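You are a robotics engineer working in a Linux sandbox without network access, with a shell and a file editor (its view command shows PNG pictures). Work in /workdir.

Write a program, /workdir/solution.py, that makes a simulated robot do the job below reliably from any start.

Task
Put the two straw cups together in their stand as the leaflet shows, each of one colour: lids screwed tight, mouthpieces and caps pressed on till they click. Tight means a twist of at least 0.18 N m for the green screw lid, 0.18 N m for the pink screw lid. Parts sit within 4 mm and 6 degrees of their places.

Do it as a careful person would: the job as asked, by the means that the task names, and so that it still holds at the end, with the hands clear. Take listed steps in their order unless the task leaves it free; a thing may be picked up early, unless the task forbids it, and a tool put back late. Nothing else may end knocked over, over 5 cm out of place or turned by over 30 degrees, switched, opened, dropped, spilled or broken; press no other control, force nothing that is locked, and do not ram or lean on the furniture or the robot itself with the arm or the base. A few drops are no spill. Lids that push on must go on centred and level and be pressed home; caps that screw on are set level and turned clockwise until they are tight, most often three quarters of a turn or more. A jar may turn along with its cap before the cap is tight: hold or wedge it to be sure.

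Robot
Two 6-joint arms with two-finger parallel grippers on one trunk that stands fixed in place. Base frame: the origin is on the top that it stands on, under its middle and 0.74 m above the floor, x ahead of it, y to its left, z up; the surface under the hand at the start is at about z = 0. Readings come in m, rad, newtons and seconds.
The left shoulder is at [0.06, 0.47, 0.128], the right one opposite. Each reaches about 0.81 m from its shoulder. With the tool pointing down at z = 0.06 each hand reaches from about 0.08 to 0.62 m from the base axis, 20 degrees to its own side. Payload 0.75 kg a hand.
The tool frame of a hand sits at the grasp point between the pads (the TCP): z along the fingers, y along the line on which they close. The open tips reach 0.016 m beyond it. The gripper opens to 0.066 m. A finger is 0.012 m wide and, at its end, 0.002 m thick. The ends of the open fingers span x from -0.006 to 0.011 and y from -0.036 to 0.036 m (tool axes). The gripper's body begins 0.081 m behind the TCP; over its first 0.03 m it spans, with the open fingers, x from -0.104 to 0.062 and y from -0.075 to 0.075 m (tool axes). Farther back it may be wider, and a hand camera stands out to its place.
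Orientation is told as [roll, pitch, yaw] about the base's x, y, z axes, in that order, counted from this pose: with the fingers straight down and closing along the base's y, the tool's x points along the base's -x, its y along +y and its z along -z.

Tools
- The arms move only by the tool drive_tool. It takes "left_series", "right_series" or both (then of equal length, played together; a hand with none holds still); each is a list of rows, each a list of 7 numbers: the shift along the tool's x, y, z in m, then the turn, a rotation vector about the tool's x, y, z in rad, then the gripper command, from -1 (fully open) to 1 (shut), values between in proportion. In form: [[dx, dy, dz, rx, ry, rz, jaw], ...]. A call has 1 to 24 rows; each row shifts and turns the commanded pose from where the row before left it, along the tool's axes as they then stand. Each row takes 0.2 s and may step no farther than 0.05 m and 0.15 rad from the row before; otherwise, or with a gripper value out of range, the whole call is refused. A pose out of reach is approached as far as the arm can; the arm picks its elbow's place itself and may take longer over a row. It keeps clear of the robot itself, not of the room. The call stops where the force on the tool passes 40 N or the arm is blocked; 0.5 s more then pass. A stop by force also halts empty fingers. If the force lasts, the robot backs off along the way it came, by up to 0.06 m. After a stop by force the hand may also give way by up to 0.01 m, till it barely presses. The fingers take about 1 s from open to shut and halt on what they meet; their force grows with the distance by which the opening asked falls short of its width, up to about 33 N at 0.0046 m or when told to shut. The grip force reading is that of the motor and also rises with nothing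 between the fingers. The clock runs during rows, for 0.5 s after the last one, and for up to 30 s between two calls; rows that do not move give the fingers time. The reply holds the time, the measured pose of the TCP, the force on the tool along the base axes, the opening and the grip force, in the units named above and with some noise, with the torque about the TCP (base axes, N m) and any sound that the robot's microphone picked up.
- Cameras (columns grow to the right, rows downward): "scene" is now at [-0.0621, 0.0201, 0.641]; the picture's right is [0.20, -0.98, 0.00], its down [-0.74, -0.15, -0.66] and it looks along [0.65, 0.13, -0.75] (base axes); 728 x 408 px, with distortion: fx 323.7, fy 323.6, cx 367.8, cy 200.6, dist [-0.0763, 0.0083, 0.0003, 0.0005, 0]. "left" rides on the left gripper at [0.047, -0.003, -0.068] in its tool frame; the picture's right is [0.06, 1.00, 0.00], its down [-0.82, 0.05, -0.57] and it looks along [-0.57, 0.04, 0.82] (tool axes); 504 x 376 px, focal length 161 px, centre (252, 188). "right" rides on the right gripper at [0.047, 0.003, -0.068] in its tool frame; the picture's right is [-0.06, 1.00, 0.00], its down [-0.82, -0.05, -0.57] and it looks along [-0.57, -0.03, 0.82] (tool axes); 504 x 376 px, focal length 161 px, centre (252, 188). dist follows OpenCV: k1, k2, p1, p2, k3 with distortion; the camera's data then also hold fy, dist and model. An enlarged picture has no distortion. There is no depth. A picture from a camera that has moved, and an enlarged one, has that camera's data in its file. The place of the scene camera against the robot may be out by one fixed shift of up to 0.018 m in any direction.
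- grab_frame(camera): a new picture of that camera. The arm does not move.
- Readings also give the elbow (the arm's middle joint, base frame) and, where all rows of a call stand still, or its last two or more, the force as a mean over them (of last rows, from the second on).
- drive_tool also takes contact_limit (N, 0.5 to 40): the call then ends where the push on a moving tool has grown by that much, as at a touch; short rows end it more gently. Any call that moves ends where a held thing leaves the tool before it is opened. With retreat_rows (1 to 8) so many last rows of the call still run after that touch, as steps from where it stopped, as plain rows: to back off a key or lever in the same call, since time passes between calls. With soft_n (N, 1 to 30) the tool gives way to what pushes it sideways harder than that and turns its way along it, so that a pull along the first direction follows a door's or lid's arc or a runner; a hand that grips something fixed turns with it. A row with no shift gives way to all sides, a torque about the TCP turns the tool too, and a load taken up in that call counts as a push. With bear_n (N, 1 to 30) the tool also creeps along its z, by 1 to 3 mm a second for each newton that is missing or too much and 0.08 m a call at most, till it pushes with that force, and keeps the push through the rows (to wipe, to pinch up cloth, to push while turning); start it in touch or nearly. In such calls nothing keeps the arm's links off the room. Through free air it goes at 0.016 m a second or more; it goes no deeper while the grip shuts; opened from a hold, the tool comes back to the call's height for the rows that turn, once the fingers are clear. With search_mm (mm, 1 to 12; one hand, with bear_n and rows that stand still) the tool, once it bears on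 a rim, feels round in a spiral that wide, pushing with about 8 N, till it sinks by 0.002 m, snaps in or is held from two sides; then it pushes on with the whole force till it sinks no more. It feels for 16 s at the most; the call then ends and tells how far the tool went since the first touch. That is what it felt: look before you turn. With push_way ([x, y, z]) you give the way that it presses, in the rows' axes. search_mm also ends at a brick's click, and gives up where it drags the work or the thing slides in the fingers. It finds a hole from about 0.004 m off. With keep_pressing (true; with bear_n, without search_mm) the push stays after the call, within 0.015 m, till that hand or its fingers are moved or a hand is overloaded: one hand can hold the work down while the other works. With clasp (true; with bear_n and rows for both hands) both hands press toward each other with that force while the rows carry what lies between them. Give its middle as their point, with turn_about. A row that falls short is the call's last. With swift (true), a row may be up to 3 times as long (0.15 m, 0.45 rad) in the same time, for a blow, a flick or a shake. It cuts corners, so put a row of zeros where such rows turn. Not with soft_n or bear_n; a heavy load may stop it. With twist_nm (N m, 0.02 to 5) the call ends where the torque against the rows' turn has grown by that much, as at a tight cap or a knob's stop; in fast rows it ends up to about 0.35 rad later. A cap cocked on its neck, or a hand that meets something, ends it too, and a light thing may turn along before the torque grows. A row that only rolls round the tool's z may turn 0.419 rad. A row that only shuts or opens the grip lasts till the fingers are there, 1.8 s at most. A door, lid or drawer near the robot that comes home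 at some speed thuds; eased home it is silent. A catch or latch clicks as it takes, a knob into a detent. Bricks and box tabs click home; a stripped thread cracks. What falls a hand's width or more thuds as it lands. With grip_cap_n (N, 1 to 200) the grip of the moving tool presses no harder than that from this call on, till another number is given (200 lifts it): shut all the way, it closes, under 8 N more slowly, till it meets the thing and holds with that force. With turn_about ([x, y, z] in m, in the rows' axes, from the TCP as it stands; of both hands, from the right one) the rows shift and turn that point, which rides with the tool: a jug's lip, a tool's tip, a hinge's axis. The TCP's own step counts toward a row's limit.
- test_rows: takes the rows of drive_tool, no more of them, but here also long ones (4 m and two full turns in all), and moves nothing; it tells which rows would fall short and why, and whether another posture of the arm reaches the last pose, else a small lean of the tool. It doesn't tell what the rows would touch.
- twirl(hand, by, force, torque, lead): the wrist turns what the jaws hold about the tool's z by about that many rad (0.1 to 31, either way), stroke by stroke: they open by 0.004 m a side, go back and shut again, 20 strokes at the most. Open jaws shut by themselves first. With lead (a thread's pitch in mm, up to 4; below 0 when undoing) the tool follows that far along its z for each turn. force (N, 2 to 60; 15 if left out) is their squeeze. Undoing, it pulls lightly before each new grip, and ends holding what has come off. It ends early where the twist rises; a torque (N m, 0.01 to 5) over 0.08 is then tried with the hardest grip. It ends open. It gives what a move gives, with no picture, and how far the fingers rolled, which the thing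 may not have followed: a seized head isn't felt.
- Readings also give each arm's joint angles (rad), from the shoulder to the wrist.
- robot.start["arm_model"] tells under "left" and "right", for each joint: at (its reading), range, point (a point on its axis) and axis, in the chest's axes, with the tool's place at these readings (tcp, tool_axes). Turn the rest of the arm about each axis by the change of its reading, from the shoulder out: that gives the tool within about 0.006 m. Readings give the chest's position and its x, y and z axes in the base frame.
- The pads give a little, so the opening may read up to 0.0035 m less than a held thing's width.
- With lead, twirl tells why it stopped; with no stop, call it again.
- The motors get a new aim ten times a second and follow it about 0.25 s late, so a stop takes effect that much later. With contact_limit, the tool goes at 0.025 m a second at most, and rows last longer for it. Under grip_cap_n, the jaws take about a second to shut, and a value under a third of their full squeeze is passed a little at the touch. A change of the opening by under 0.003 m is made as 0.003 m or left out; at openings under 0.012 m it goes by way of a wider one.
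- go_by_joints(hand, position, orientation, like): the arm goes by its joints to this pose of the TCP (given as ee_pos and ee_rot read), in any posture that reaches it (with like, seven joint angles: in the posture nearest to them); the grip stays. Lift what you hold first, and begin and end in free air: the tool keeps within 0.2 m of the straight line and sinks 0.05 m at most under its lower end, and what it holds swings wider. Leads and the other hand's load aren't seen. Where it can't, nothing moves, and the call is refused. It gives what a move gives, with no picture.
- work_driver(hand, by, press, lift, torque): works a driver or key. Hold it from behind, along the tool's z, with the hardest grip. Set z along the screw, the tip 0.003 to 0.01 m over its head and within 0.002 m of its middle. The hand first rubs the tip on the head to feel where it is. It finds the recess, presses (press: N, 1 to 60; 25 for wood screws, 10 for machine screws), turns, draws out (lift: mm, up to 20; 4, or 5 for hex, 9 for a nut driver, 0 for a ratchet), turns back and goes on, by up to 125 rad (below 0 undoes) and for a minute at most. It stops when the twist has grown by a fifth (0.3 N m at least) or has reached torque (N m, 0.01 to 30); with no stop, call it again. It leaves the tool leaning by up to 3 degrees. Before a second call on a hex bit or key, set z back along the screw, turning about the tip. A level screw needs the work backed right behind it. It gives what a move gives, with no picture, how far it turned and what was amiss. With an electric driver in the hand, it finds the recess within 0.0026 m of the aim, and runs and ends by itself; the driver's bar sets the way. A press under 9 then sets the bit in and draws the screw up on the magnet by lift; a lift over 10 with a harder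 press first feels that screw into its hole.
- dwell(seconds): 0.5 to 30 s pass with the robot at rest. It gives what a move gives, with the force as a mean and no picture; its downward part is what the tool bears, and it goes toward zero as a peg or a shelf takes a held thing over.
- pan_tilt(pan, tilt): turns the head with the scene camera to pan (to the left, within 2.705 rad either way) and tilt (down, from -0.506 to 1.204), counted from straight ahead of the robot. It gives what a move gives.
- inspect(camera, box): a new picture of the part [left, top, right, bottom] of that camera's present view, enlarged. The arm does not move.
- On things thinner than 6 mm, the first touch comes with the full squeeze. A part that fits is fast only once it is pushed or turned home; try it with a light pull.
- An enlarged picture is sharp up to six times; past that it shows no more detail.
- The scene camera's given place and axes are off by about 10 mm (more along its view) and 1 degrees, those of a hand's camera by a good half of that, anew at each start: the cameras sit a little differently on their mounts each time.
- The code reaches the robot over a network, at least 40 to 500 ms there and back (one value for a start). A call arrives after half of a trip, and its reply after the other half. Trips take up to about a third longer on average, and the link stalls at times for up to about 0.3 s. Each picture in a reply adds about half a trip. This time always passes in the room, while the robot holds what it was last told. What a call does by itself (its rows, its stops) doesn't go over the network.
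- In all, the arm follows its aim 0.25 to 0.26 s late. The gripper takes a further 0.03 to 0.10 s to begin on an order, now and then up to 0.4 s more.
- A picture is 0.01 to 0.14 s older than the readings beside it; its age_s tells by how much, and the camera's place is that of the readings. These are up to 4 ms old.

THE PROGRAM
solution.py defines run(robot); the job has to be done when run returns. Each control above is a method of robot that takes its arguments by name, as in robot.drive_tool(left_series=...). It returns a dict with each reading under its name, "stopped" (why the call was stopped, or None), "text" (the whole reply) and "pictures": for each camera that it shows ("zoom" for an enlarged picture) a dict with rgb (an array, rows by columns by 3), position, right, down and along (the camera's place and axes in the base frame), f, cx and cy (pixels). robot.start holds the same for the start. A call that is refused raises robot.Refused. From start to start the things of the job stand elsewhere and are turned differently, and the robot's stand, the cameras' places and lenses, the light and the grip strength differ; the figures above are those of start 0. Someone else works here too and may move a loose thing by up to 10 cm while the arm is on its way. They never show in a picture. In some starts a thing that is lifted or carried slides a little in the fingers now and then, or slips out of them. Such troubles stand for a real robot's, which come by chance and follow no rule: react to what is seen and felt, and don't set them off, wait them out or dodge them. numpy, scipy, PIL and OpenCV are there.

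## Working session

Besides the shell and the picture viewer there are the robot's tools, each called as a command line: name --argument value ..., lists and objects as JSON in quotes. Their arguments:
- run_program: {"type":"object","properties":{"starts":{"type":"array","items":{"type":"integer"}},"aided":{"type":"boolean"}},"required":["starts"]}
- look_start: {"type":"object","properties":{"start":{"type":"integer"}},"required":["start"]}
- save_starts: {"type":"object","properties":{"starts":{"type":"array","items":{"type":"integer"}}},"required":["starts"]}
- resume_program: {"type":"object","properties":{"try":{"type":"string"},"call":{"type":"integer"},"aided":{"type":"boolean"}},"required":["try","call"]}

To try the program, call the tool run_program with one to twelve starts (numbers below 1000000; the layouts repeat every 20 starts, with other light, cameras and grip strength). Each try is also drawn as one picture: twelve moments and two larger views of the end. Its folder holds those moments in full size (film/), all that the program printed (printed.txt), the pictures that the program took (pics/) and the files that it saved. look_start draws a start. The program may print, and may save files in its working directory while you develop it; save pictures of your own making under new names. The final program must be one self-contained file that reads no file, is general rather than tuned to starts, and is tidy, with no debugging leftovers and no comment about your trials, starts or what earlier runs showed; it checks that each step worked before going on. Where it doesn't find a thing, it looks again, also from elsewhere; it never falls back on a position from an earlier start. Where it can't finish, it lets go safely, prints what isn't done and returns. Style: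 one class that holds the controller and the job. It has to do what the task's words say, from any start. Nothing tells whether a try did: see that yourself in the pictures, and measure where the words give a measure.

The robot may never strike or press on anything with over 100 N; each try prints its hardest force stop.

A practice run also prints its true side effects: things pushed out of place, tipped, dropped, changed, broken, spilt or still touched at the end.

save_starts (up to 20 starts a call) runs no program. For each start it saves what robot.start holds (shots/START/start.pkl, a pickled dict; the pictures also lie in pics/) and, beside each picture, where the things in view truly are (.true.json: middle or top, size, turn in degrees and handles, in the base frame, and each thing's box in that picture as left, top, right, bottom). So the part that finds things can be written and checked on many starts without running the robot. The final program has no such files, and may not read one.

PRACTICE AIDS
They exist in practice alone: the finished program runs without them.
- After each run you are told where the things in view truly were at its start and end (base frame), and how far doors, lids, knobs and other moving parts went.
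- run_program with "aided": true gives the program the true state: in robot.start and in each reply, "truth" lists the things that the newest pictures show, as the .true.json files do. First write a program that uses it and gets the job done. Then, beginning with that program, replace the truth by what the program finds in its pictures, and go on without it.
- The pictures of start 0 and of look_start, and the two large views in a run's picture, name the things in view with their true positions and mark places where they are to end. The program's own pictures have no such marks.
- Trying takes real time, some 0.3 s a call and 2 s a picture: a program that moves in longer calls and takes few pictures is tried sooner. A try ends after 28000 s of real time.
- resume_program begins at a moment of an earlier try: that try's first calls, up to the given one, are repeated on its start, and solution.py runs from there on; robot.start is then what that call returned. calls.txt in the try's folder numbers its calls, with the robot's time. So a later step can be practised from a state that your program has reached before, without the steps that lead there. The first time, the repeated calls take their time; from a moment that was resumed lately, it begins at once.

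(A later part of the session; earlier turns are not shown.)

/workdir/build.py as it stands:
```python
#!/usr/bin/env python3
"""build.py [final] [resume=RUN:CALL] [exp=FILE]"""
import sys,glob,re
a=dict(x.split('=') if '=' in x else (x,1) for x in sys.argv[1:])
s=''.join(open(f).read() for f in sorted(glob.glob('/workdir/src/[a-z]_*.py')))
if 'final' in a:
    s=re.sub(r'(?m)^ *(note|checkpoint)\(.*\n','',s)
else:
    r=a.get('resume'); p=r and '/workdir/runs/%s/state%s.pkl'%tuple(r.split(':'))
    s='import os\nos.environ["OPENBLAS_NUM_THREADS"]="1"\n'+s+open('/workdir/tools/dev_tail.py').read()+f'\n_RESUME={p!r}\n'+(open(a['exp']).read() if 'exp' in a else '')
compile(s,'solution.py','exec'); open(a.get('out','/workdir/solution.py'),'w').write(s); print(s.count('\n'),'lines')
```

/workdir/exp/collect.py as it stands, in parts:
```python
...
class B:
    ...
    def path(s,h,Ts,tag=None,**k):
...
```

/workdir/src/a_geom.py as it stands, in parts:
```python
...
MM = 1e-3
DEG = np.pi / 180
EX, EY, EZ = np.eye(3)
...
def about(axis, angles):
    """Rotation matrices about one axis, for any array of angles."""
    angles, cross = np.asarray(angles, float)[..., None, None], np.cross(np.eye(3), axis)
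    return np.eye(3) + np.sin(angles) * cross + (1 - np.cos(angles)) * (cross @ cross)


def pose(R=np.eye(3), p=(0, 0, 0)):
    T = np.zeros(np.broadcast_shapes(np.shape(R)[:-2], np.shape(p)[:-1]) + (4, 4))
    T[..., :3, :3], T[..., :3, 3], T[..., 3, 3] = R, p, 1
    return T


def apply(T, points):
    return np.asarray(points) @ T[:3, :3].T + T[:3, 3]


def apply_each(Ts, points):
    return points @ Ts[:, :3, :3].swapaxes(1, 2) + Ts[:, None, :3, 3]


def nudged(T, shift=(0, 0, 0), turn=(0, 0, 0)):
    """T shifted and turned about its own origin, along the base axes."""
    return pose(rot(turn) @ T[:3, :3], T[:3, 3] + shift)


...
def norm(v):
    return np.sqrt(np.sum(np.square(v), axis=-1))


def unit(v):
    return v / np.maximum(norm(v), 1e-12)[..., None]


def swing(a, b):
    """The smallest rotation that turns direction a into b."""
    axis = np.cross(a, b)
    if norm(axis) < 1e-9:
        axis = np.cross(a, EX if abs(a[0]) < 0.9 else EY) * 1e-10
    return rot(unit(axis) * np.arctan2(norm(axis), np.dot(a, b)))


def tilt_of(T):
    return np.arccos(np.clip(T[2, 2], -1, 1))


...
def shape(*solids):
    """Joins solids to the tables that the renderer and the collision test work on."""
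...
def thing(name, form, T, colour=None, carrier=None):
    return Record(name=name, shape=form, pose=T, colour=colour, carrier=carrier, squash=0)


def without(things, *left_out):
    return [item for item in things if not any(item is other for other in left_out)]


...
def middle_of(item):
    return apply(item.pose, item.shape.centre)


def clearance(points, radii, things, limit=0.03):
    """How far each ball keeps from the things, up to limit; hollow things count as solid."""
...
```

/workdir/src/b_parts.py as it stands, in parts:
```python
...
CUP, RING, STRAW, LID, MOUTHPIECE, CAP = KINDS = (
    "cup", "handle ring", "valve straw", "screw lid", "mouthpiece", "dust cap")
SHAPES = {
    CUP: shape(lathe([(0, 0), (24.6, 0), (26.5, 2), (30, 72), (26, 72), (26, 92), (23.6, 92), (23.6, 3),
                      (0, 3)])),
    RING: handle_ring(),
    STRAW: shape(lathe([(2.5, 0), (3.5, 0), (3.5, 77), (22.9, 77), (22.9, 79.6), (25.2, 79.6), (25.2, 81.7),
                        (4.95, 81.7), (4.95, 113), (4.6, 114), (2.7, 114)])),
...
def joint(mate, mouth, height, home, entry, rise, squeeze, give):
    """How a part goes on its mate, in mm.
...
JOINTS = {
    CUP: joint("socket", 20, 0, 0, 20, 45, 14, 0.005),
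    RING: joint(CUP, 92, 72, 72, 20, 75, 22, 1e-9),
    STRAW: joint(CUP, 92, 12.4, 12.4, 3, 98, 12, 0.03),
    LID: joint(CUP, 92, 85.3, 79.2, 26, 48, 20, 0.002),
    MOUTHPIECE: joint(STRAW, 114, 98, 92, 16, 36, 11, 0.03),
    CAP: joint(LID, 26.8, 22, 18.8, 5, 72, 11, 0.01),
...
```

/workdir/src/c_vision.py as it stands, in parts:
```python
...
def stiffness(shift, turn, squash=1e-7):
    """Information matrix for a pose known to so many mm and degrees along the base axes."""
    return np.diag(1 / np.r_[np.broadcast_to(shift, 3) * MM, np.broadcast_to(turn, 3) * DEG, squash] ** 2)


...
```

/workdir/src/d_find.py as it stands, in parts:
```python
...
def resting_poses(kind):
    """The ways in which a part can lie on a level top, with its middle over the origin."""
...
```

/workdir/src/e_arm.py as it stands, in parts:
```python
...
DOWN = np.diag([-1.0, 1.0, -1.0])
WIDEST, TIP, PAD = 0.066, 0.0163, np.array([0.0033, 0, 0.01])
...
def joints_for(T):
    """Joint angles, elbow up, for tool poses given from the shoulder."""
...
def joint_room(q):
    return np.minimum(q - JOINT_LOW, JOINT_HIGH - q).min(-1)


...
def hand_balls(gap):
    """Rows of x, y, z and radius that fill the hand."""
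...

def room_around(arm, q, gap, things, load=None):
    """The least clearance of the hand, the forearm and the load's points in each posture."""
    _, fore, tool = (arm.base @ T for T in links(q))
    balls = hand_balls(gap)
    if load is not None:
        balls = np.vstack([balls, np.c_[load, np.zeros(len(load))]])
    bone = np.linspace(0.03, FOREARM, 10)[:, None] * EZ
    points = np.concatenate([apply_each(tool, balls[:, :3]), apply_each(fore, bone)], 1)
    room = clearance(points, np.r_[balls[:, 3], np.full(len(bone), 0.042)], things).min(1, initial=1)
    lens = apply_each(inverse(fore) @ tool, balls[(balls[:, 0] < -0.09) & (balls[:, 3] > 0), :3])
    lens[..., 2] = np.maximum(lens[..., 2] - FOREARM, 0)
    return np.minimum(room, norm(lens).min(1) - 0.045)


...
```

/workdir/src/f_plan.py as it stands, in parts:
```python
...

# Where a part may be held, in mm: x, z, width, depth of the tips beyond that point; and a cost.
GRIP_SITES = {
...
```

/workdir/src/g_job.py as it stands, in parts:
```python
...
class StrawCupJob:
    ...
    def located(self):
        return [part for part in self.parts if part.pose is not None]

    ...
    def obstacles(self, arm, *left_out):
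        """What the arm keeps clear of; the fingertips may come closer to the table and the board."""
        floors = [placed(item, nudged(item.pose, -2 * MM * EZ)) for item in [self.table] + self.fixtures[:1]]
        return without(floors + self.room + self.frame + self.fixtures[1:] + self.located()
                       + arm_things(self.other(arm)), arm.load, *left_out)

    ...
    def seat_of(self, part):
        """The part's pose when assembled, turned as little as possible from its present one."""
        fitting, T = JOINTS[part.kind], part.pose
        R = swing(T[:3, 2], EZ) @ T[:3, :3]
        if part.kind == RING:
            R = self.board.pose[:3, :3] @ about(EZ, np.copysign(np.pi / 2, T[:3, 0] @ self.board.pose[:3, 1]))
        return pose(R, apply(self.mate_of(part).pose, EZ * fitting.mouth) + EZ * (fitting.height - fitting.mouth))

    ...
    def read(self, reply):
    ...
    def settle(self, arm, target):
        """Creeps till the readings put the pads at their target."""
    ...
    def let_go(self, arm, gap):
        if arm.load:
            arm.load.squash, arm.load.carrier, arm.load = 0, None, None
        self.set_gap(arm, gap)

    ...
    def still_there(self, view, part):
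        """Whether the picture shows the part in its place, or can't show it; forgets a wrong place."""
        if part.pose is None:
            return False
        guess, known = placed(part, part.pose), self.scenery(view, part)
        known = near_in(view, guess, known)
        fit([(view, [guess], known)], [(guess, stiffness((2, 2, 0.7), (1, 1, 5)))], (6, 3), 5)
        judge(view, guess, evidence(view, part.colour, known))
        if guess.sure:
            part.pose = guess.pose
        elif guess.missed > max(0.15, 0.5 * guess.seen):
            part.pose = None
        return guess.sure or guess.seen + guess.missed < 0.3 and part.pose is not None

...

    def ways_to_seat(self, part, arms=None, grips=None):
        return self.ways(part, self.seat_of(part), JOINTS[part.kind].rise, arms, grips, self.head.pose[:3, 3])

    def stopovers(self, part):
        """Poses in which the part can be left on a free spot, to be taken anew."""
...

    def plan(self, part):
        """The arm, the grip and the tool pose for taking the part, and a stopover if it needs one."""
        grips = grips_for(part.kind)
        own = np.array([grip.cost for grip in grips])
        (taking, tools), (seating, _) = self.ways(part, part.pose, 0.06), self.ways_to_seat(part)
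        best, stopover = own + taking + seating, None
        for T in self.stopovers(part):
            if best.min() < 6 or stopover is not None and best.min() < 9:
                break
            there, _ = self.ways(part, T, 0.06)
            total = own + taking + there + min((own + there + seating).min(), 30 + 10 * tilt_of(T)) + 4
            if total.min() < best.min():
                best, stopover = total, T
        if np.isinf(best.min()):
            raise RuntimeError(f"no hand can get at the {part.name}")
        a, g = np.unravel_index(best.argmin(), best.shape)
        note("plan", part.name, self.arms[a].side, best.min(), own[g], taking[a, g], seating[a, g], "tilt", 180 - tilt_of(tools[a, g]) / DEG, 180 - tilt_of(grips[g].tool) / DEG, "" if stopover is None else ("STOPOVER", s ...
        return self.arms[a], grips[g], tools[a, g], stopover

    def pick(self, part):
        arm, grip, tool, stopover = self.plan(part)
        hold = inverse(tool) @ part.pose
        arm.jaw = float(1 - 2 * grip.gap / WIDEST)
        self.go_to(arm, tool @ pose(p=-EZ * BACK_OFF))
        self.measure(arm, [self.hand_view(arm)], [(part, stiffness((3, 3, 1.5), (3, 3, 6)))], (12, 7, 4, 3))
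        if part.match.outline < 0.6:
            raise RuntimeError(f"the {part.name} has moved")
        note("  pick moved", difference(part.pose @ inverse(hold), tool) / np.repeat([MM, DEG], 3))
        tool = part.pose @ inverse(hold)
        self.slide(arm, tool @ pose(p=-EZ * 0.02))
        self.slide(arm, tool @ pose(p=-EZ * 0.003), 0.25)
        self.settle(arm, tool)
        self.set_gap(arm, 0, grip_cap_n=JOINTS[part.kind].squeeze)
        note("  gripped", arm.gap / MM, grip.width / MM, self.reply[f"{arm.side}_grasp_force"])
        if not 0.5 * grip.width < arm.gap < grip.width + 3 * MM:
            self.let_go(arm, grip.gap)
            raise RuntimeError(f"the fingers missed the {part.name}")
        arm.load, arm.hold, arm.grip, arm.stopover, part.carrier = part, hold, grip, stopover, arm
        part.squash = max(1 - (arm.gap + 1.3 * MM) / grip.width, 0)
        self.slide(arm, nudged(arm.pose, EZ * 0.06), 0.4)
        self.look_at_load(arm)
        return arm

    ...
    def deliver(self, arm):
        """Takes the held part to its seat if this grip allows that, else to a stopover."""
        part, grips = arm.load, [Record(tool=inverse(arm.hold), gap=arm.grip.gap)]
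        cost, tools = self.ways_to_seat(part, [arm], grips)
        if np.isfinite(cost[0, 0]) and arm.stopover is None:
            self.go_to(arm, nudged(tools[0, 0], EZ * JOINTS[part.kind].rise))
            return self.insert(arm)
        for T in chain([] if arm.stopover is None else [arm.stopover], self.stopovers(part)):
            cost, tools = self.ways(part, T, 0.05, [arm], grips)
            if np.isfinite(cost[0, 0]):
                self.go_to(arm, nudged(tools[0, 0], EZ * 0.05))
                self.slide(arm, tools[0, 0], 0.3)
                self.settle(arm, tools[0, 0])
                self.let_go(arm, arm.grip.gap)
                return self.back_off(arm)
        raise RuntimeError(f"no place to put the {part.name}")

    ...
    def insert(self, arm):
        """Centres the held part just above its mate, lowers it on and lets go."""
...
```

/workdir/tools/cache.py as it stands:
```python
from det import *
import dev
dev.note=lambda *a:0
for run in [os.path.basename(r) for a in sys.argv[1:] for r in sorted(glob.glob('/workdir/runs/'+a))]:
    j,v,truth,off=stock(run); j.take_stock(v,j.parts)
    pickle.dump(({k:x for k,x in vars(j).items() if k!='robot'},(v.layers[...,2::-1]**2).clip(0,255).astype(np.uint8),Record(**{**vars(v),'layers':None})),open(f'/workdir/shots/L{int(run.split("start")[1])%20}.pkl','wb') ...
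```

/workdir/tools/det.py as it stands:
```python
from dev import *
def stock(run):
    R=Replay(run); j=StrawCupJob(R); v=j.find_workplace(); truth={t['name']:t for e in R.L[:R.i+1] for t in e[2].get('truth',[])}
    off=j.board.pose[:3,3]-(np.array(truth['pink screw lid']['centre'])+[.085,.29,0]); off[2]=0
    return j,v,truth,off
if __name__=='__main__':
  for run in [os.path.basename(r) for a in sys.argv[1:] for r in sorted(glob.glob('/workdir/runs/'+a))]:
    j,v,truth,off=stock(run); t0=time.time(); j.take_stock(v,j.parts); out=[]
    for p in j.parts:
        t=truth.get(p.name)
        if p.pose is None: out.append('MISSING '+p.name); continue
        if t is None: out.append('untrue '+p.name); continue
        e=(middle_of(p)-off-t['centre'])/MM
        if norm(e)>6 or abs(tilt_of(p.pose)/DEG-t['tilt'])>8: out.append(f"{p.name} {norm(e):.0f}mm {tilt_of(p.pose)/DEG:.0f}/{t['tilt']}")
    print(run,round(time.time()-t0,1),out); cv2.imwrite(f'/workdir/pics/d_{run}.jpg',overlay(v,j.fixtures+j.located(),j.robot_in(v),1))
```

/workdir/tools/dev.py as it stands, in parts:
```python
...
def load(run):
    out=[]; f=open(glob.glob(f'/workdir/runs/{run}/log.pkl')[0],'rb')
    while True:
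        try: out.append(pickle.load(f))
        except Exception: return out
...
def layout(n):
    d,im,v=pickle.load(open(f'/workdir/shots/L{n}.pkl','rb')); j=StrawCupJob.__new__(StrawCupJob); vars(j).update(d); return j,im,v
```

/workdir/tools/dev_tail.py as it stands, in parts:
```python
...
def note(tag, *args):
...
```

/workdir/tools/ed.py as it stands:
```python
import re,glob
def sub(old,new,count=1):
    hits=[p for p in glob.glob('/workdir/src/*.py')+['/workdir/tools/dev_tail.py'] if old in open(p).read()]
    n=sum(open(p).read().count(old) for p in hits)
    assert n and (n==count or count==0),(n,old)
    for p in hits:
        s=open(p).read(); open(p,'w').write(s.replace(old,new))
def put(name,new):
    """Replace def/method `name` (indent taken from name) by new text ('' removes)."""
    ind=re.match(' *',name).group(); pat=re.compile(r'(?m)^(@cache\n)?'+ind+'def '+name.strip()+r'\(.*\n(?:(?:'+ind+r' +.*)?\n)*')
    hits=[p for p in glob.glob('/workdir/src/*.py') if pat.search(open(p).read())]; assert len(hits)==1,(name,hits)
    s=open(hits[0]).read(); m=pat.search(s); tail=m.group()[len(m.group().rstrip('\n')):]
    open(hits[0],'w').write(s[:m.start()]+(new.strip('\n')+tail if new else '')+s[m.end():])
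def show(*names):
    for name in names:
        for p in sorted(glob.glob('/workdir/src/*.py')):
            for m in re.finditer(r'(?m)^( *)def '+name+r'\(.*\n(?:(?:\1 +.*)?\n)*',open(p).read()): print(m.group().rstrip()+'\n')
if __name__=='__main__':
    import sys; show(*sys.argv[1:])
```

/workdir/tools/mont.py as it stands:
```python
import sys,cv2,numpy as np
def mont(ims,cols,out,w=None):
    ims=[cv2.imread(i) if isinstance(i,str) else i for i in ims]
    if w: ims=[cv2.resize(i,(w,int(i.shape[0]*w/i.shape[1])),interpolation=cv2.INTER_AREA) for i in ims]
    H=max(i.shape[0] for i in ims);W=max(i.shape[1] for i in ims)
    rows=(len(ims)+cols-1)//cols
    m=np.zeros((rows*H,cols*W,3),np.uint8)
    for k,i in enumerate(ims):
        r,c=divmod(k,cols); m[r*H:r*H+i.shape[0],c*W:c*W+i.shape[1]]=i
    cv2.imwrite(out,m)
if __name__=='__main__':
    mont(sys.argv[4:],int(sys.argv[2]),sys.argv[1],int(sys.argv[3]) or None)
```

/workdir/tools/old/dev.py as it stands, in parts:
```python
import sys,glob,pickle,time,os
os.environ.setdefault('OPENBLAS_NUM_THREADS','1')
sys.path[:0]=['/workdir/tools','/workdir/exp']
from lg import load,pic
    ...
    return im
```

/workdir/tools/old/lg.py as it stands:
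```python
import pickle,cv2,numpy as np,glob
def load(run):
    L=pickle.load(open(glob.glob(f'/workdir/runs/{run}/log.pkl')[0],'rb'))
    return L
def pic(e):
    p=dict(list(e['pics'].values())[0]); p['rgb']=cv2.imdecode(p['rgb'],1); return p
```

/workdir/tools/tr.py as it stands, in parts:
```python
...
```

View /workdir/pics/a.png

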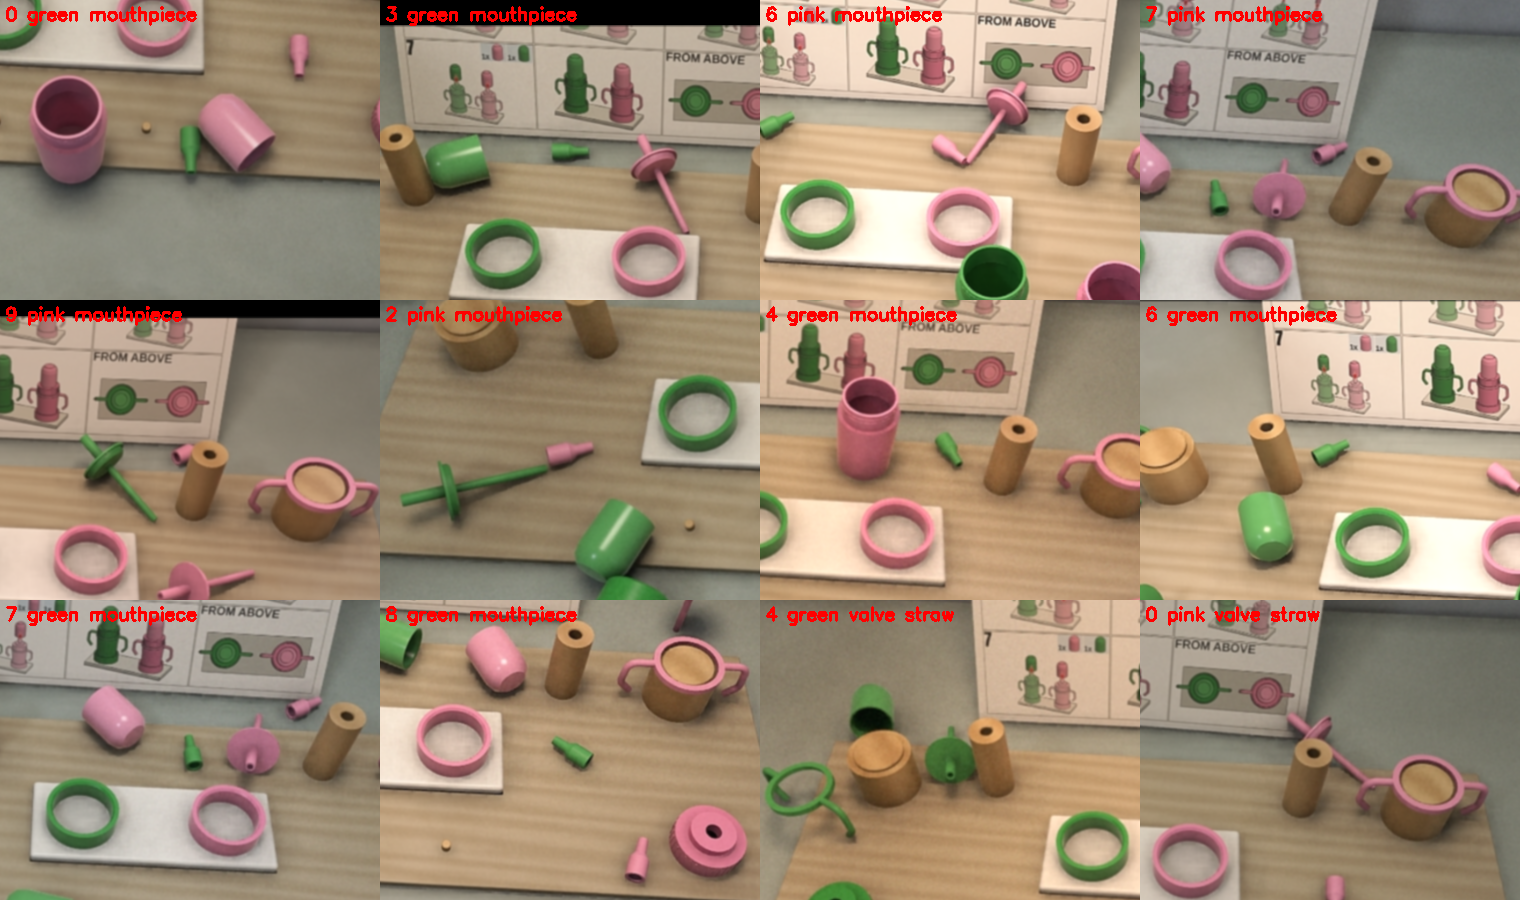

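```bash
cd /workdir && python3 - <<'E'
import sys; sys.path.insert(0,'tools')
from ed import *
s=open('src/f_plan.py').read()
a=s.index("# Where a part may be held")
s=s[:a]+'''# Where a part may be held, in mm: x, z, width and the depth of the tips beyond that point;
# then a cost and the angles in degrees by which the line of closing may be rolled about x.
GRIP_SITES = {
    CUP: [(0, 84, 52, 8, 0, [0]), (0, 84, 52, 5, 0.3, [0]), (0, 58, 58.6, 10, 1.5, [0]), (0, 20, 55, 12, 1.5, [0])],
    RING: [(50, 1, 7, 10, 0, [0]), (41.5, 3, 7, 7, 0.4, range(-75, 76, 15)), (41.5, 3, 7, 4.5, 0.8, range(-75, 76, 15)),
           (56.3, -17, 7, 7, 1, [0])],
    STRAW: [(0, 103, 10, 11, 0, [0]), (0, 104, 10, 6, 0.4, [0]), (0, 62, 7, 7, 1.2, [0]), (0, 40, 7, 5, 1.6, [0])],
    LID: [(0, 23, 37.8, 3, 0, [0]), (0, 24.5, 37.8, 3, 0.6, [0]), (0, 12, 59.6, 6, 0.8, [0])],
    MOUTHPIECE: [(0, 11, 17, 5.5, 0, [0]), (0, 11, 17, 3.5, 0.3, [0]), (0, 19, 38, 4.5, 1.2, [90])],
    CAP: [(0, 30, 44.4, 11, 0, [0]), (0, 34, 44.4, 6, 0.4, [0]), (0, 15, 44.2, 7, 1, [0])],
}
# Manners of taking it: how much wider the fingers open in mm, by how many degrees they may stand
# askew, so that a lying part swings into line as they close, and a cost.
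MANNERS = [(13, 0, 0), (7, 0, 1.2), (19, 24, 1), (19, -24, 1)]
BACK_OFF = 0.05


@cache
def grips_for(kind):
    """Poses of the tool on a part at which only the pads touch it; held tells the pose once they have closed."""
    def touch(tools, *gaps):
        balls = np.vstack([hand_balls(gap) for gap in gaps])
        return clearance(apply_each(tools, balls[:, :3]), balls[:, 3], [thing(kind, SHAPES[kind], pose())]).min(1) < 3e-4

    grips = []
    for x, z, width, bite, cost, rolls in GRIP_SITES[kind]:
        roll, pitch, flip = np.reshape(np.meshgrid(rolls, np.arange(-170, 181, 10), [0, 180] if x else [0]), (3, -1)) * DEG
        site, pads = pose(p=(x * MM, 0, z * MM)), pose(p=(-PAD[0], 0, bite * MM - TIP))
        turns = pose(about(EX, roll) @ about(EY, pitch) @ DOWN @ about(EZ, flip))
        turns = turns[~touch(site @ turns @ pads, (width + 2.5) * MM)]
        holds = [Record(tool=T, gap=min((width + 10) * MM, WIDEST), skew=0) for T in site @ turns @ pads]
        for spare, skew, extra in MANNERS if kind in (STRAW, MOUTHPIECE, CAP) and not any(rolls) else MANNERS[:2]:
            tools, gap = site @ pose(about(EX, skew * DEG)) @ turns @ pads, min((width + spare) * MM, WIDEST)
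            grips += [Record(tool=T, gap=gap, skew=skew, held=held, width=width * MM, cost=cost + extra)
                      for T, held, blocked in zip(tools, holds, touch(tools, gap)) if not blocked]
    return grips


def approaches(arm, kind, T, grips, things, rise, eye=None, slack=0):
    """For each grip, the cost and the best tool pose for taking a part from pose T or leaving it there.

    The part is also raised by rise, the hand keeps out of the sight of eye if it can, and there is
    room for it to swing about the pads by the angle slack.
    """
    count = 2 if kind == RING else 72 if len(grips) == 1 else 36
    level = swing(EZ, T[:3, 2]) @ about(EZ, np.arctan2(T[1, 2], T[0, 2]))
    spun = pose((T[:3, :3] if kind == RING else level) @ about(EZ, np.arange(count) * 2 * np.pi / count), T[:3, 3])
    tools = spun @ np.array([grip.tool for grip in grips])[:, None]
    q = joints_for(inverse(arm.stand) @ np.stack([tools, tools @ pose(p=-EZ * BACK_OFF), pose(p=EZ * rise) @ tools]))
    room, (gaps, skews) = joint_room(q).min(0) - slack, np.array([(grip.gap, grip.skew) for grip in grips]).T
    possible = (room > 0) & (np.abs(q - q[0]).max((0, -1)) < 0.8) & (tools[..., 2, 2] < 0.3 - slack)
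    possible &= (skews == 0)[:, None] | (np.abs(spun[:, 2, 0]) > 0.85)
    space = np.zeros(room.shape)
    for gap in np.unique(gaps):
        chosen = possible & (gaps == gap)[:, None]
        space[chosen] = 1
        for stage in q:
            space[chosen] = np.minimum(space[chosen], room_around(arm, stage[chosen], gap, things, slack=slack))
            chosen &= space > 2.5 * MM
    cost = (0.4 * np.arccos(np.clip(-tools[..., 2, 2], -1, 1)) ** 2 + 1.5 * np.clip(1 - room / 0.3, 0, 1) ** 2
            + 2 * np.clip(1 - space / 0.008, 0, 1) ** 2 + 0.02 * norm(q[0, ..., 3::2]) ** 2)
    if eye is not None:
        palm = (tools @ (-0.02, 0, -0.11, 1))[..., :3] - T[:3, 3]
        cost += np.clip(1.2 - norm(np.cross(palm, unit(eye - T[:3, 3]))) / 0.08, 0, 0.7)
    cost[space <= 2.5 * MM] = np.inf
    return cost.min(1), tools[np.arange(len(grips)), cost.argmin(1)]


'''
open('src/f_plan.py','w').write(s)
sub("def room_around(arm, q, gap, things, load=None):","def room_around(arm, q, gap, things, load=None, slack=0):")
sub("""    balls = hand_balls(gap)
    if load""","""    balls = hand_balls(gap)
    balls[:, 3] += slack * np.maximum(-balls[:, 2], 0)
    if load""")
sub("MOUTHPIECE: joint(STRAW, 114, 98, 92, 16, 36,","MOUTHPIECE: joint(STRAW, 114, 100, 96, 14, 34,")
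put("    ways",'''
    def ways(self, part, T, grips, arms, rise=0.05, **options):
        """Costs and tool poses, by arm and grip, for handling the part at pose T."""
        _, distinct, index = np.unique([id(grip) for grip in grips], return_index=True, return_inverse=True)
        costs, tools = zip(*(approaches(arm, part.kind, T, [grips[k] for k in distinct], self.obstacles(arm, part),
                                        rise, **options) for arm in arms))
        return np.array(costs)[:, index], np.array(tools)[:, index]
''')
put("    ways_to_seat",'''
    def ways_to_seat(self, part, holds, arms, slack=0.0):
        return self.ways(part, self.seat_of(part), holds, arms, JOINTS[part.kind].rise, eye=self.head.pose[:3, 3],
                         slack=slack)
''')
put("    plan",'''
    def plan(self, part):
        """The arm, the grip and the tool pose for taking the part, and a stopover if it needs one."""
        grips = grips_for(part.kind)
        own, holds = np.array([grip.cost for grip in grips]), [grip.held for grip in grips]
        taking, tools = self.ways(part, part.pose, grips, self.arms)
        seating, _ = self.ways_to_seat(part, holds, self.arms, 0.1)
        best, stopover = own + taking + seating, None
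        for T in self.stopovers(part):
            if best.min() <= (own + taking).min() + (5 if stopover is None else 7):
                break
            there, _ = self.ways(part, T, holds, self.arms)
            total = own + taking + there + min((own + there + seating).min(), 30 + 10 * tilt_of(T)) + 3
            if total.min() < best.min():
                best, stopover = total, T
        if np.isinf(best.min()):
            raise RuntimeError(f"no hand can get at the {part.name}")
        a, g = np.unravel_index(best.argmin(), best.shape)
        note("plan", part.name, self.arms[a].side, best.min(), own[g], taking[a, g], seating[a, g], "tilt", 180 - tilt_of(tools[a, g]) / DEG, 180 - tilt_of(holds[g].tool) / DEG, "" if stopover is None else ("STOPOVER", stopover[:3, 3], tilt_of(stopover) / DEG), grips[g].width / MM, grips[g].gap / MM, grips[g].skew)
        return self.arms[a], grips[g], tools[a, g], stopover
''')
sub("[Record(tool=inverse(arm.hold), gap=arm.grip.gap)]","[Record(tool=inverse(arm.hold), gap=arm.grip.held.gap, skew=0)]")
sub("self.ways_to_seat(part, [arm], grips)","self.ways_to_seat(part, grips, [arm])")
sub("self.ways(part, T, 0.05, [arm], grips)","self.ways(part, T, grips, [arm])")
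sub("self.let_go(arm, arm.grip.gap)","self.let_go(arm, arm.grip.held.gap)",2)
sub("part.carrier = part, hold, grip,","part.carrier = part, inverse(grip.held.tool), grip,")
sub("stiffness((2, 2, 0.7), (1, 1, 5))","stiffness((2, 2, 0.03), (0.3, 0.3, 5))")
sub("stiffness((3, 3, 1.5), (3, 3, 6))","stiffness((3, 3, 0.8), (3, 3, 6))")
sub("""        self.settle(arm, tool)
""","""        self.settle(arm, nudged(tool, EZ * MM))
""")
E
cat > tools/plan.py <<'E'
from dev import *
import dev
for n in map(int,sys.argv[1:]):
    j,im,v=layout(n); out=[]; t=time.time()
    dev.note=lambda tag,*a: tag=='plan' and out.append(f'{a[1][0]}{a[2]:.1f}'+(f'/{a[7]:.0f}/{a[8]:.0f}'+('S%.0f'%a[9][2] if a[9] else '')+(f'[{a[10]:.0f},{a[11]:.0f},{a[12]} t{a[4]:.1f}]' if a[3]>=1 else ''))*bool(a[2]>1))
    for p in j.parts:
        try: j.plan(p)
        except RuntimeError as e: out.append('NONE '+p.name)
        p.pose=j.seat_of(p); p.pose[2,3]-=JOINTS[p.kind].travel; p.done=True
    print(n,*out,round(time.time()-t),flush=True)
E
cd tools; (python3 plan.py 0 1 2 3 4 & python3 plan.py 5 6 7 8 9; wait) | sort
```

```text
0 l0.0 r0.0 l1.1/24/31 r0.2 l0.5 l2.6/51/70 l0.1 r0.1 NONE green mouthpiece r1.1/26/60 l0.7 l1.0/10/80 5
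1 l0.0 l0.0 l0.1 r0.2 l0.4 r0.0 l0.0 r0.0 l1.3/14/70 r1.4/19/70 l0.7 r0.6 5
2 l0.6 r0.0 l1.1/25/31 r0.2 l0.6 r0.4 l0.0 r0.0 r2.0/13/80 l2.6/14/80[17,36,-24 t0.5] l0.6 r0.7 5
3 l0.0 l0.0 l1.4/37/18 r0.1 l0.5 l0.8 l0.0 r0.9 l3.4/16/80[17,24,0 t1.1] l1.3/33/60 l1.0/10/80 r0.6 4
4 l0.0 r0.1 l0.1 r0.1 l0.5 r0.0 l0.0 r0.0 r1.4/4/80 r1.2/17/70 l1.0 r0.9 5
5 l0.0 r0.2 l0.1 r0.1 l0.0 l0.1 l0.0 r0.7 l0.1 r1.2/14/70 l1.2/4/90 r0.6 4
6 l0.0 r0.1 l0.4 r0.1 l0.4 r1.5/30/80 l0.0 r0.7 l1.4/9/80 l2.1/15/80 l1.9/20/90 r0.6 4
7 l0.1 r0.0 l0.1 r0.1 r0.0 r0.8 r0.7 r0.0 r1.7/14/80 r1.8/15/80 l0.6 r0.7 5
8 l0.0 r0.6 l0.1 r0.2 l0.5 r0.1 l0.0 r0.1 r1.7/1/80 r1.2/23/70 l0.6 r2.1/13/80[44,57,0 t0.2] 5
9 l0.0 r0.7 l0.6 r0.1 l1.3/48/70 r0.5 l0.0 r0.0 r1.5/18/70 r1.8/15/80 l1.4/20/80 r0.9 4
```

```bash
cd /workdir/tools; cat > t11.py <<'E'
from dev import *
import dev
from collections import Counter
if sys.argv[1]=='0':
    for k in KINDS: print(k,len(grips_for(k)),dict(Counter((round(g.width/MM),round(g.cost,1)) for g in grips_for(k) if not g.skew and g.gap>=g.held.gap)))
rng=np.random.default_rng(int(sys.argv[1])); res=[]
for it in range(110):
    n=rng.integers(10); j,im,v=layout(n); k=rng.integers(12)
    for p in j.parts[:k]: p.pose=j.seat_of(p); p.pose[2,3]-=JOINTS[p.kind].travel; p.done=True
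    p=j.parts[k]; m=middle_of(p); R=[T for T in resting_poses(p.kind) if abs(tilt_of(T)-min(tilt_of(p.pose),1.6))<.4 and not(p.kind==STRAW and tilt_of(T)<.1)]
    if not R: continue
    for _ in range(100):
        a=rng.uniform(0,7); s=m*(1,1,0)+rng.uniform(.03,.1)*np.array([np.cos(a),np.sin(a),0])
        T=nudged(R[rng.integers(len(R))],s+EZ*9*MM*np.all(np.abs(apply(inverse(j.board.pose),s)[:2])<(.135,.36)))
        if clearance(apply(T,p.shape.skin),0,without(j.fixtures+j.frame+j.room+j.located(),p)).min()>-1e-3: break
    p.pose=T; out=[]
    dev.note=lambda tag,*a: tag=='plan' and out.append((a[2],bool(a[9])))
    try: j.plan(p); res.append(out[0])
    except RuntimeError: print('NONE',n,p.name,(s/MM).round(),((s-j.board.pose[:3,3])/MM).round(),T[:3,2].round(1)); continue
    if out[0][0]>9: print('HIGH',n,p.name,out,(s/MM).round())
print(len(res),np.percentile([r[0] for r in res],[50,80,95]),sum(r[1] for r in res))
E
time (python3 t11.py 0 & python3 t11.py 1; wait)
```

```text
cup 148 {(52, 0): 19, (52, 0.3): 19, (59, 1.5): 36}
handle ring 694 {(7, 0): 47, (7, 0.4): 108, (7, 0.8): 142, (7, 1): 49}
valve straw 274 {(10, 0): 19, (10, 0.4): 20, (7, 1.2): 18, (7, 1.6): 24}
screw lid 92 {(38, 0): 3, (38, 0.6): 7, (60, 0.8): 36, (60, 2.0): 36}
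mouthpiece 360 {(17, 0): 36, (17, 0.3): 36, (38, 1.2): 36}
dust cap 368 {(44, 0): 36, (44, 0.4): 36, (44, 1): 36}
NONE 3 pink valve straw [562.  37.   0.] [194. -81.  -0.] [0.2 1.  0.3]
NONE 3 green dust cap [553. 214.   0.] [185.  97.  -0.] [ 0.5 -0.9  0. ]
NONE 9 pink mouthpiece [585. -95.   0.] [214. -96.  -0.] [-0.5 -0.9  0. ]
NONE 7 green mouthpiece [ 416. -198.    0.] [ 63. -88.   0.] [-0.3 -1.   0. ]
NONE 4 green mouthpiece [ 509. -142.    0.] [ 151. -139.   -0.] [0.7 0.7 0. ]
NONE 7 pink mouthpiece [ 501. -315.    0.] [ 148. -205.    0.] [0.5 0.9 0. ]
NONE 6 pink valve straw [570.  50.   0.] [201. -39.  -0.] [1.  0.2 0.3]
93 [0.57 1.26 2.46] 3
NONE 3 pink handle ring [ 457. -106.    0.] [  89. -224.   -0.] [0. 0. 1.]
103 [0.49 1.24 1.86] 3
real	0m40.289s
user	1m16.157s
sys	0m2.416s
```

```bash
cd /workdir; ./build.py resume=021_start1:611
```

```text
1753 lines
```

resume_program --try "021_start1" --call 611 --aided true

```text
start 1: the program ran to its end; ended at 993 s after 169 calls; force stops 0; side effects: none; picture: runs/025_start1/film.png
truly, at the start (base frame, m): green cup middle [0.116, 0.27, 0.046], turned 154.0 degrees; green handle ring middle [0.298, 0.379, 0.033], turned 167.0 degrees; green valve straw middle [0.273, 0.29, 0.027], turned -33.0 degrees; pink cup middle [0.211, 0.153, 0.055], turned -170.0 degrees; pink handle ring middle [0.388, -0.235, 0.039], turned -90.0 degrees; pink valve straw middle [0.488, -0.218, 0.057], turned 110.0 degrees; green screw lid middle [0.187, 0.035, 0.023], turned -75.0 degrees; green mouthpiece middle [0.211, 0.222, 0.017], turned -75.0 degrees; green dust cap middle [0.499, 0.395, 0.022], turned -19.0 degrees; pink screw lid middle [0.225, -0.24, 0.023], turned -90.0 degrees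; pink mouthpiece middle [0.235, -0.07, 0.017], turned -59.0 degrees; pink dust cap middle [0.145, -0.091, 0.022], turned -18.0 degrees; white cup stand middle [0.31, 0.05, 0.024], turned -90.0 degrees; straw cup board middle [0.31, 0.05, 0.044], turned -90.0 degrees; straw cup leaflet middle [0.59, 0.079, 0.133], turned -89.0 degrees
truly, at the end (base frame, m): green cup middle [0.31, 0.119, 0.065], turned 167.0 degrees; green handle ring middle [0.31, 0.119, 0.074], turned 93.0 degrees; green valve straw middle [0.309, 0.12, 0.088], turned 75.0 degrees; pink cup middle [0.308, -0.017, 0.065], turned -170.0 degrees; pink handle ring middle [0.309, -0.017, 0.074], turned -90.0 degrees; pink valve straw middle [0.308, -0.017, 0.088], turned 135.0 degrees; green screw lid middle [0.31, 0.119, 0.111], turned 132.0 degrees; green mouthpiece middle [0.309, 0.12, 0.146], turned 70.0 degrees; green dust cap middle [0.499, 0.395, 0.022], turned -19.0 degrees; pink screw lid middle [0.308, -0.017, 0.111], turned 79.0 degrees; pink mouthpiece middle [0.235, -0.07, 0.017], turned -59.0 degrees; pink dust cap middle [0.145, -0.091, 0.022], turned -18.0 degrees; white cup stand middle [0.309, 0.051, 0.024], turned -90.0 degrees; straw cup board middle [0.31, 0.05, 0.044], turned -90.0 degrees; straw cup leaflet middle [0.59, 0.079, 0.133], turned -89.0 degrees
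^
  File "solution.py", line 1649, in install
    raise RuntimeError("failed")
RuntimeError: failed
```

```bash
cd /workdir; cat runs/025_start1/notes.txt | sed 's/  */ /g' | grep -v "settle\|slid\|measure" | cut -c1-150 | head -80
```

```text
[611 o0] checkpoint 0
[616 o1] plan green mouthpiece left 1.57 0.30 0.43 0.84 tilt 3.58 80.00 17.00 30.00 0
[618 o2] pick moved [ 0.42 -1.9 -0.26 -0.36 1.26 -0.41]
[622 o2] gripped 10.80 17.00 8.80
[624 o3] in hand [ 0.36 -0.31 -2.74 -0.48 -6.42 -0.13] 30.90
[627 o5] off green mouthpiece [-3.04 -1.39 36.93] 0.49 33.79 mate [-0. 68.7 32.49] 0.50
[630 o7] off green mouthpiece [-0.38 0.14 26.04] 0.63 6.02 mate [-0.27 69.12 32.31] 0.26
[630 o7] lower [ 0.38 -0.14 -9.04] 4.18 (1.20 -0.60 1.70)
[631 o7] lower [ 0.09 -0.06 -6.17] 2.78 (-2.00 0.60 1.40)
[632 o7] lower [ 0.42 -0.1 -5.27] 3.38 (-1.80 0.20 1.50)
[633 o7] lower [-0.05 -0.38 -3.8 ] 3.38 (-0.20 -0.20 2.60)
[634 o7] lower [ 0.1 -0.14 -2. ] 3.08 (-1.70 0.30 2.90)
[635 o7] lower [ 0.07 -0.16 0.07] 2.48 (-1.30 -0.70 2.20)
[637 o9] off green mouthpiece [ 0.21 0.37 16.75] 0.58 3.72 mate [-0.4 69.3 32.31] 0.17
[637 o9] lower [-0.21 -0.37 -8.75] 2.48 (-1.30 -0.70 2.20)
[638 o9] lower [-0.45 -0.4 -7.45] 2.38 (-1.30 0.00 2.80)
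[639 o9] lower [-1.26 -0.44 -6.99] 3.08 (-0.60 1.50 2.90)
[640 o9] lower [-1.29 -0.18 -7.03] 4.28 (0.60 0.20 3.20)
[641 o9] lower [-0.23 0.09 -5.76] 4.18 (1.10 -0.20 2.80)
[642 o9] lower [ 0.25 0.36 -4.57] 4.18 (0.90 -0.50 2.50)
[643 o9] lower [ 0.89 0.32 -3.78] 4.58 (0.90 -1.20 2.30)
[644 o9] lower [ 0.83 0.16 -3.22] 5.18 (-1.80 -0.10 3.50)
[645 o9] lower [ 0.49 0.01 -2.96] 6.08 (-2.60 0.40 5.10)
[646 o9] lower [ 0.45 0.23 -0.25] 4.58 (-0.70 0.30 4.00)
[648 o11] off green mouthpiece [-0.5 -0.03 8.26] 0.58 3.58 mate [-0.5 69.37 32.31] 0.10
[648 o11] lower [ 0.5 0.03 -8.26] 4.58 (-0.70 0.30 4.00)
[649 o11] lower [ 0.19 -0.16 -5.82] 4.08 (-1.20 0.70 3.40)
[650 o11] lower [ 0.1 -0.26 -4.95] 5.18 (0.00 -0.30 4.30)
[651 o11] lower [-0.12 -0.31 -2.36] 4.58 (-1.70 1.60 4.40)
[652 o11] lower [-0.45 0.04 -1.12] 5.28 (-1.70 1.10 5.10)
[653 o11] lower [-0.61 0.18 -0.65] 6.78 (-2.70 1.30 6.50)
[654 o11] lower [-0.76 0.47 0.07] 7.98 (-1.80 1.60 7.30)
[658 o13] off green mouthpiece [-0.01 -0.25 0.09] 1.62 0.00 mate [-0.21 69.1 32.32] 0.15
[658 o13] checkpoint 841.30
[662 o15] off green mouthpiece [-0.03 -0.01 -0.13] 1.35 0.00 mate [-0.3 69.15 32.3 ] 0.19
[665 o17] off green mouthpiece [ 0.13 -0.08 -0.16] 1.17 0.00 mate [-0.29 69.16 32.31] 0.13
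[679 o17] press [ 0.81 -0.43 0.7 ] (0.40 -1.20 4.00) (-0.09 -0.10 0.00)
[680 o17] press [ 0.86 -0.63 0.85] (2.40 -2.60 9.30) (0.01 0.03 0.00)
[681 o17] TEXT heard: snap (stopped text time heard truth pictures)
[681 o17] press [ 1.28 -1.37 5.16] (1.20 -2.60 9.30) (0.07 0.08 0.00)
[682 o17] press [ 1.28 -1.07 5.66] (0.30 0.10 14.00) (0.12 -0.08 -0.04)
[683 o17] press [ 0.99 -0.87 5.86] (1.30 -1.70 18.20) (0.14 0.05 -0.02)
[684 o17] press [ 0.89 -0.67 6.26] (1.60 -1.40 21.50) (0.18 -0.01 -0.04)
[685 o17] press [ 0.81 -0.85 7.96] (-0.50 0.10 24.70) (0.15 -0.12 -0.01)
[686 o17] press [ 0.71 -0.74 8.06] (-0.10 0.00 28.70) (0.19 0.02 -0.04)
[687 o17] press [ 0.81 -0.86 8.37] (-0.30 1.20 31.90) (0.21 -0.06 -0.05)
[688 o17] press [ 1.01 -0.89 8.66] (-3.90 5.10 31.10) (0.00 -0.11 -0.05)
[689 o17] press [ 1.04 -0.84 8.87] (-5.50 7.20 32.80) (0.09 -0.24 0.00)
[696 o18] checkpoint 888.60
[699 o20] off green mouthpiece [ 0.17 0.32 -4.98] 0.45 0.00 mate [-0.46 70.03 32.28] 0.13
[702 o22] off green mouthpiece [ 0.1 0.04 -4.83] 0.07 0.00 mate [-0.65 69.84 32.28] 0.16
[713 o22] press [-0. -0.23 1.3 ] (-0.50 -0.10 4.60) (0.05 -0.01 0.00)
[714 o22] press [-0. -0.25 1.89] (-0.70 0.10 9.80) (0.06 -0.07 -0.02)
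[715 o22] press [ 0.09 -0.46 2.69] (-0.40 -0.40 15.10) (0.07 0.02 0.00)
[716 o22] press [ 0.1 -0.48 3.1 ] (1.10 -0.60 19.70) (0.20 0.08 -0.03)
[717 o22] press [ 0. -0.28 3.2 ] (0.60 -0.90 22.50) (0.19 -0.02 -0.03)
[718 o22] press [ 0.19 -0.41 4.58] (1.30 -1.60 28.00) (0.27 -0.04 -0.03)
[719 o22] press [ 0.09 -0.31 4.98] (1.50 -2.20 32.60) (0.24 0.06 -0.03)
[726 o23] checkpoint 925.40
[729 o25] off green mouthpiece [ 0.13 0.17 -4.94] 0.15 0.00 mate [-0.77 69.85 32.26] 0.11
[732 o27] off green mouthpiece [ 0.17 0.09 -4.83] 0.17 0.00 mate [-0.76 69.83 32.26] 0.16
[740 o27] press [-0.11 -0.31 0.9 ] (0.20 -0.20 5.20) (0.04 0.02 -0.01)
[741 o27] press [-0.11 -0.32 1.8 ] (0.90 0.30 11.00) (0.11 0.00 -0.03)
[742 o27] press [-0.22 -0.23 2.5 ] (2.20 -3.90 18.50) (0.23 -0.03 0.01)
[743 o27] press [-0.02 -0.23 3.9 ] (1.70 -3.20 23.10) (0.21 0.11 -0.01)
[744 o27] press [ 0.18 -0.55 4. ] (-2.10 1.40 20.60) (-0.06 -0.13 0.01)
[745 o27] press [ 0.28 -0.78 4.2 ] (0.70 -1.50 28.20) (0.18 -0.03 0.00)
[746 o27] press [ 0.26 -0.76 4.18] (-0.70 1.80 29.00) (0.06 -0.22 0.00)
[747 o27] press [ 0.26 -0.76 4.48] (-0.20 -0.70 32.80) (0.14 -0.01 -0.02)
[754 o28] checkpoint 959.70
[757 o30] off green mouthpiece [ 0.21 0.23 -5.01] 0.24 0.00 mate [-0.66 70.11 32.25] 0.15
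[760 o32] off green mouthpiece [ 0.23 0.1 -4.88] 0.05 0.00 mate [-0.76 70.02 32.25] 0.18
[771 o32] press [-0.03 -0.85 3.59] (1.70 -1.90 4.80) (0.16 0.01 -0.03)
[772 o32] press [-0.12 -0.75 3.79] (-0.70 1.70 9.20) (-0.05 -0.12 0.04)
[773 o32] press [-0.13 -0.97 3.88] (0.70 0.50 15.10) (0.08 0.09 -0.01)
[774 o32] press [-0.13 -0.97 3.98] (0.50 0.30 18.40) (0.07 -0.02 -0.04)
[775 o32] press [-0.03 -0.97 4.08] (-1.40 0.40 22.00) (0.20 -0.04 -0.02)
[776 o32] press [ 0.07 -0.87 4.08] (-0.80 1.90 25.50) (0.13 -0.17 -0.06)
[777 o32] press [ 0.29 -1.01 4.99] (-3.30 3.70 27.60) (0.02 -0.20 -0.02)
[778 o32] press [ 0.29 -0.91 5.39] (0.50 0.50 35.90) (0.30 0.04 -0.08)
```

```bash
cd /workdir; sed 's/  */ /g' runs/025_start1/notes.txt | awk -F'[[ ]' '($2>=663 && $2<=678) || ($2>=690 && $2<=696)' | cut -c1-150; cd tools; python3 tr.py 025_start1 'green mouthpiece' left 670 691 | sed 's/  */ /g'; python3 -c "
from dev import *
print([ (i,r['heard']) for i,(n,k,r) in enumerate(load('025_start1')) if 'heard' in r])"
```

```text
[663 o15] slid [ 1.05 0.95 0.62 0.01 0.13 -0.05]
[665 o17] measure [-0.17 0.36 1.83 -0.01 -0.06 -0.15] ((green mouthpiece 1.00 9 0.95 65)) 
[665 o17] off green mouthpiece [ 0.13 -0.08 -0.16] 1.17 0.00 mate [-0.29 69.16 32.31] 0.13
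[665 o17] settle [ 1.73 0.39 -8.21]
[666 o17] settle [ 0.27 1.59 -6.59]
[667 o17] settle [ 0.32 0.84 -1.6 ]
[668 o17] settle [ 0.4 -0.2 0.89]
[669 o17] settle [-0.1 -0.61 0.99]
[670 o17] settle [-0.19 -0.73 0.89]
[671 o17] settle [-0.28 -0.62 -0.31]
[672 o17] settle [-0.48 -0.42 -4.41]
[673 o17] settle [-1.1 0.65 -3.21]
[674 o17] settle [-0.91 0.21 0.29]
[675 o17] settle [-0.81 0.21 0.39]
[676 o17] settle [-0.72 0.01 0.59]
[677 o17] settle [-0.62 -0.1 0.69]
[678 o17] settle [-0.52 -0.2 0.59]
[691 o17] STOPPED stopped in row 5 (left hand): the held thing left the tool; the commanded pose is now the measured one
[691 o17] TEXT stopped in row 5 (left hand): the held thing left the tool; the commanded pose is now the measured one (stopped text time stopped in ro
[691 o17] TROUBLE the left arm stopped: stopped in row 5 (left hand): the held thing left the tool; the commanded pose is now the measured one
[696 o18] checkpoint 888.60
670 859.6 [310.3 122.3 176.9] 4 gap 18.8 0.1 [310. 119. 151.] y66 t2 [-3. -0. 26.]
671 860.6 [310.4 122.2 178.1] 4 gap 18.8 0.0 [310. 119. 151.] y66 t2 [-3. -0. 27.]
672 862.4 [310.6 122. 178.2] 4 gap 13.1 0.0 [310. 119. 151.] y66 t2 [-3. -0. 27.]
673 863.5 [311.2 121. 177. ] 4 gap 10.6 0.0 [310. 119. 151.] y66 t2 [-1. -0. 26.]
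674 864.6 [311. 121.4 173.5] 4 gap 10.8 1.1 [310. 119. 151.] y66 t2 [-2. -1. 23.]
675 865.6 [310.9 121.4 173.4] 4 gap 10.8 0.6 [309. 119. 151.] y66 t2 [-1. -1. 23.]
676 866.7 [310.8 121.6 173.2] 4 gap 10.8 0.6 [309. 119. 151.] y66 t2 [-1. -1. 22.]
677 867.8 [310.7 121.7 173.1] 4 gap 11.0 1.1 [309. 119. 151.] y66 t2 [-2. -1. 22.]
678 868.9 [310.6 121.8 173.2] 4 gap 11.0 1.3 [309. 120. 151.] y66 t2 [-1. -1. 22.]
679 870.0 [309.8 122.2 172.5] 4 gap 11.0 1.5 [309. 120. 150.] y66 t4 [-2. -0. 23.]
680 871.0 [309.7 122.4 172.3] 4 gap 11.0 1.8 [309. 120. 150.] y66 t5 [-2. -1. 22.]
681 872.1 [309.3 123. 168. ] 4 gap 11.6 2.7 [308. 121. 146.] y66 t2 [-2. -1. 22.]
682 873.2 [309.3 122.7 167.5] 4 gap 11.8 3.7 [308. 121. 146.] y66 t2 [-1. -1. 22.]
683 874.3 [309.6 122.5 167.3] 4 gap 12.0 4.1 [309. 120. 146.] y66 t1 [-2. -1. 21.]
684 875.4 [309.7 122.3 166.9] 4 gap 12.2 5.3 [309. 120. 146.] y66 t1 [-2. -1. 21.]
685 876.9 [309.8 122.4 165.2] 4 gap 13.1 10.0 [309. 120. 145.] y66 t1 [-2. -1. 20.]
686 878.0 [309.9 122.3 165.1] 4 gap 13.1 10.3 [309. 120. 145.] y66 t1 [-2. -1. 20.]
687 879.1 [309.8 122.4 164.8] 4 gap 13.7 11.2 [309. 120. 145.] y67 t1 [-2. -1. 20.]
688 880.2 [309.6 122.4 164.5] 4 gap 13.9 11.9 [309. 120. 145.] y67 t1 [-2. -1. 19.]
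689 881.3 [309.6 122.3 164.3] 5 gap 14.1 12.8 [309. 120. 145.] y67 t1 [-2. -1. 19.]
690 882.7 [309.7 122.1 164.8] 4 gap 14.3 13.2 [309. 120. 146.] y67 t0 [-2. -1. 19.]
691 884.0 [310.1 122.7 172.8] 5 gap 10.3 0.0 [309. 120. 146.] y67 t0 [-3. -1. 27.]
[(70, 'snap')]
```

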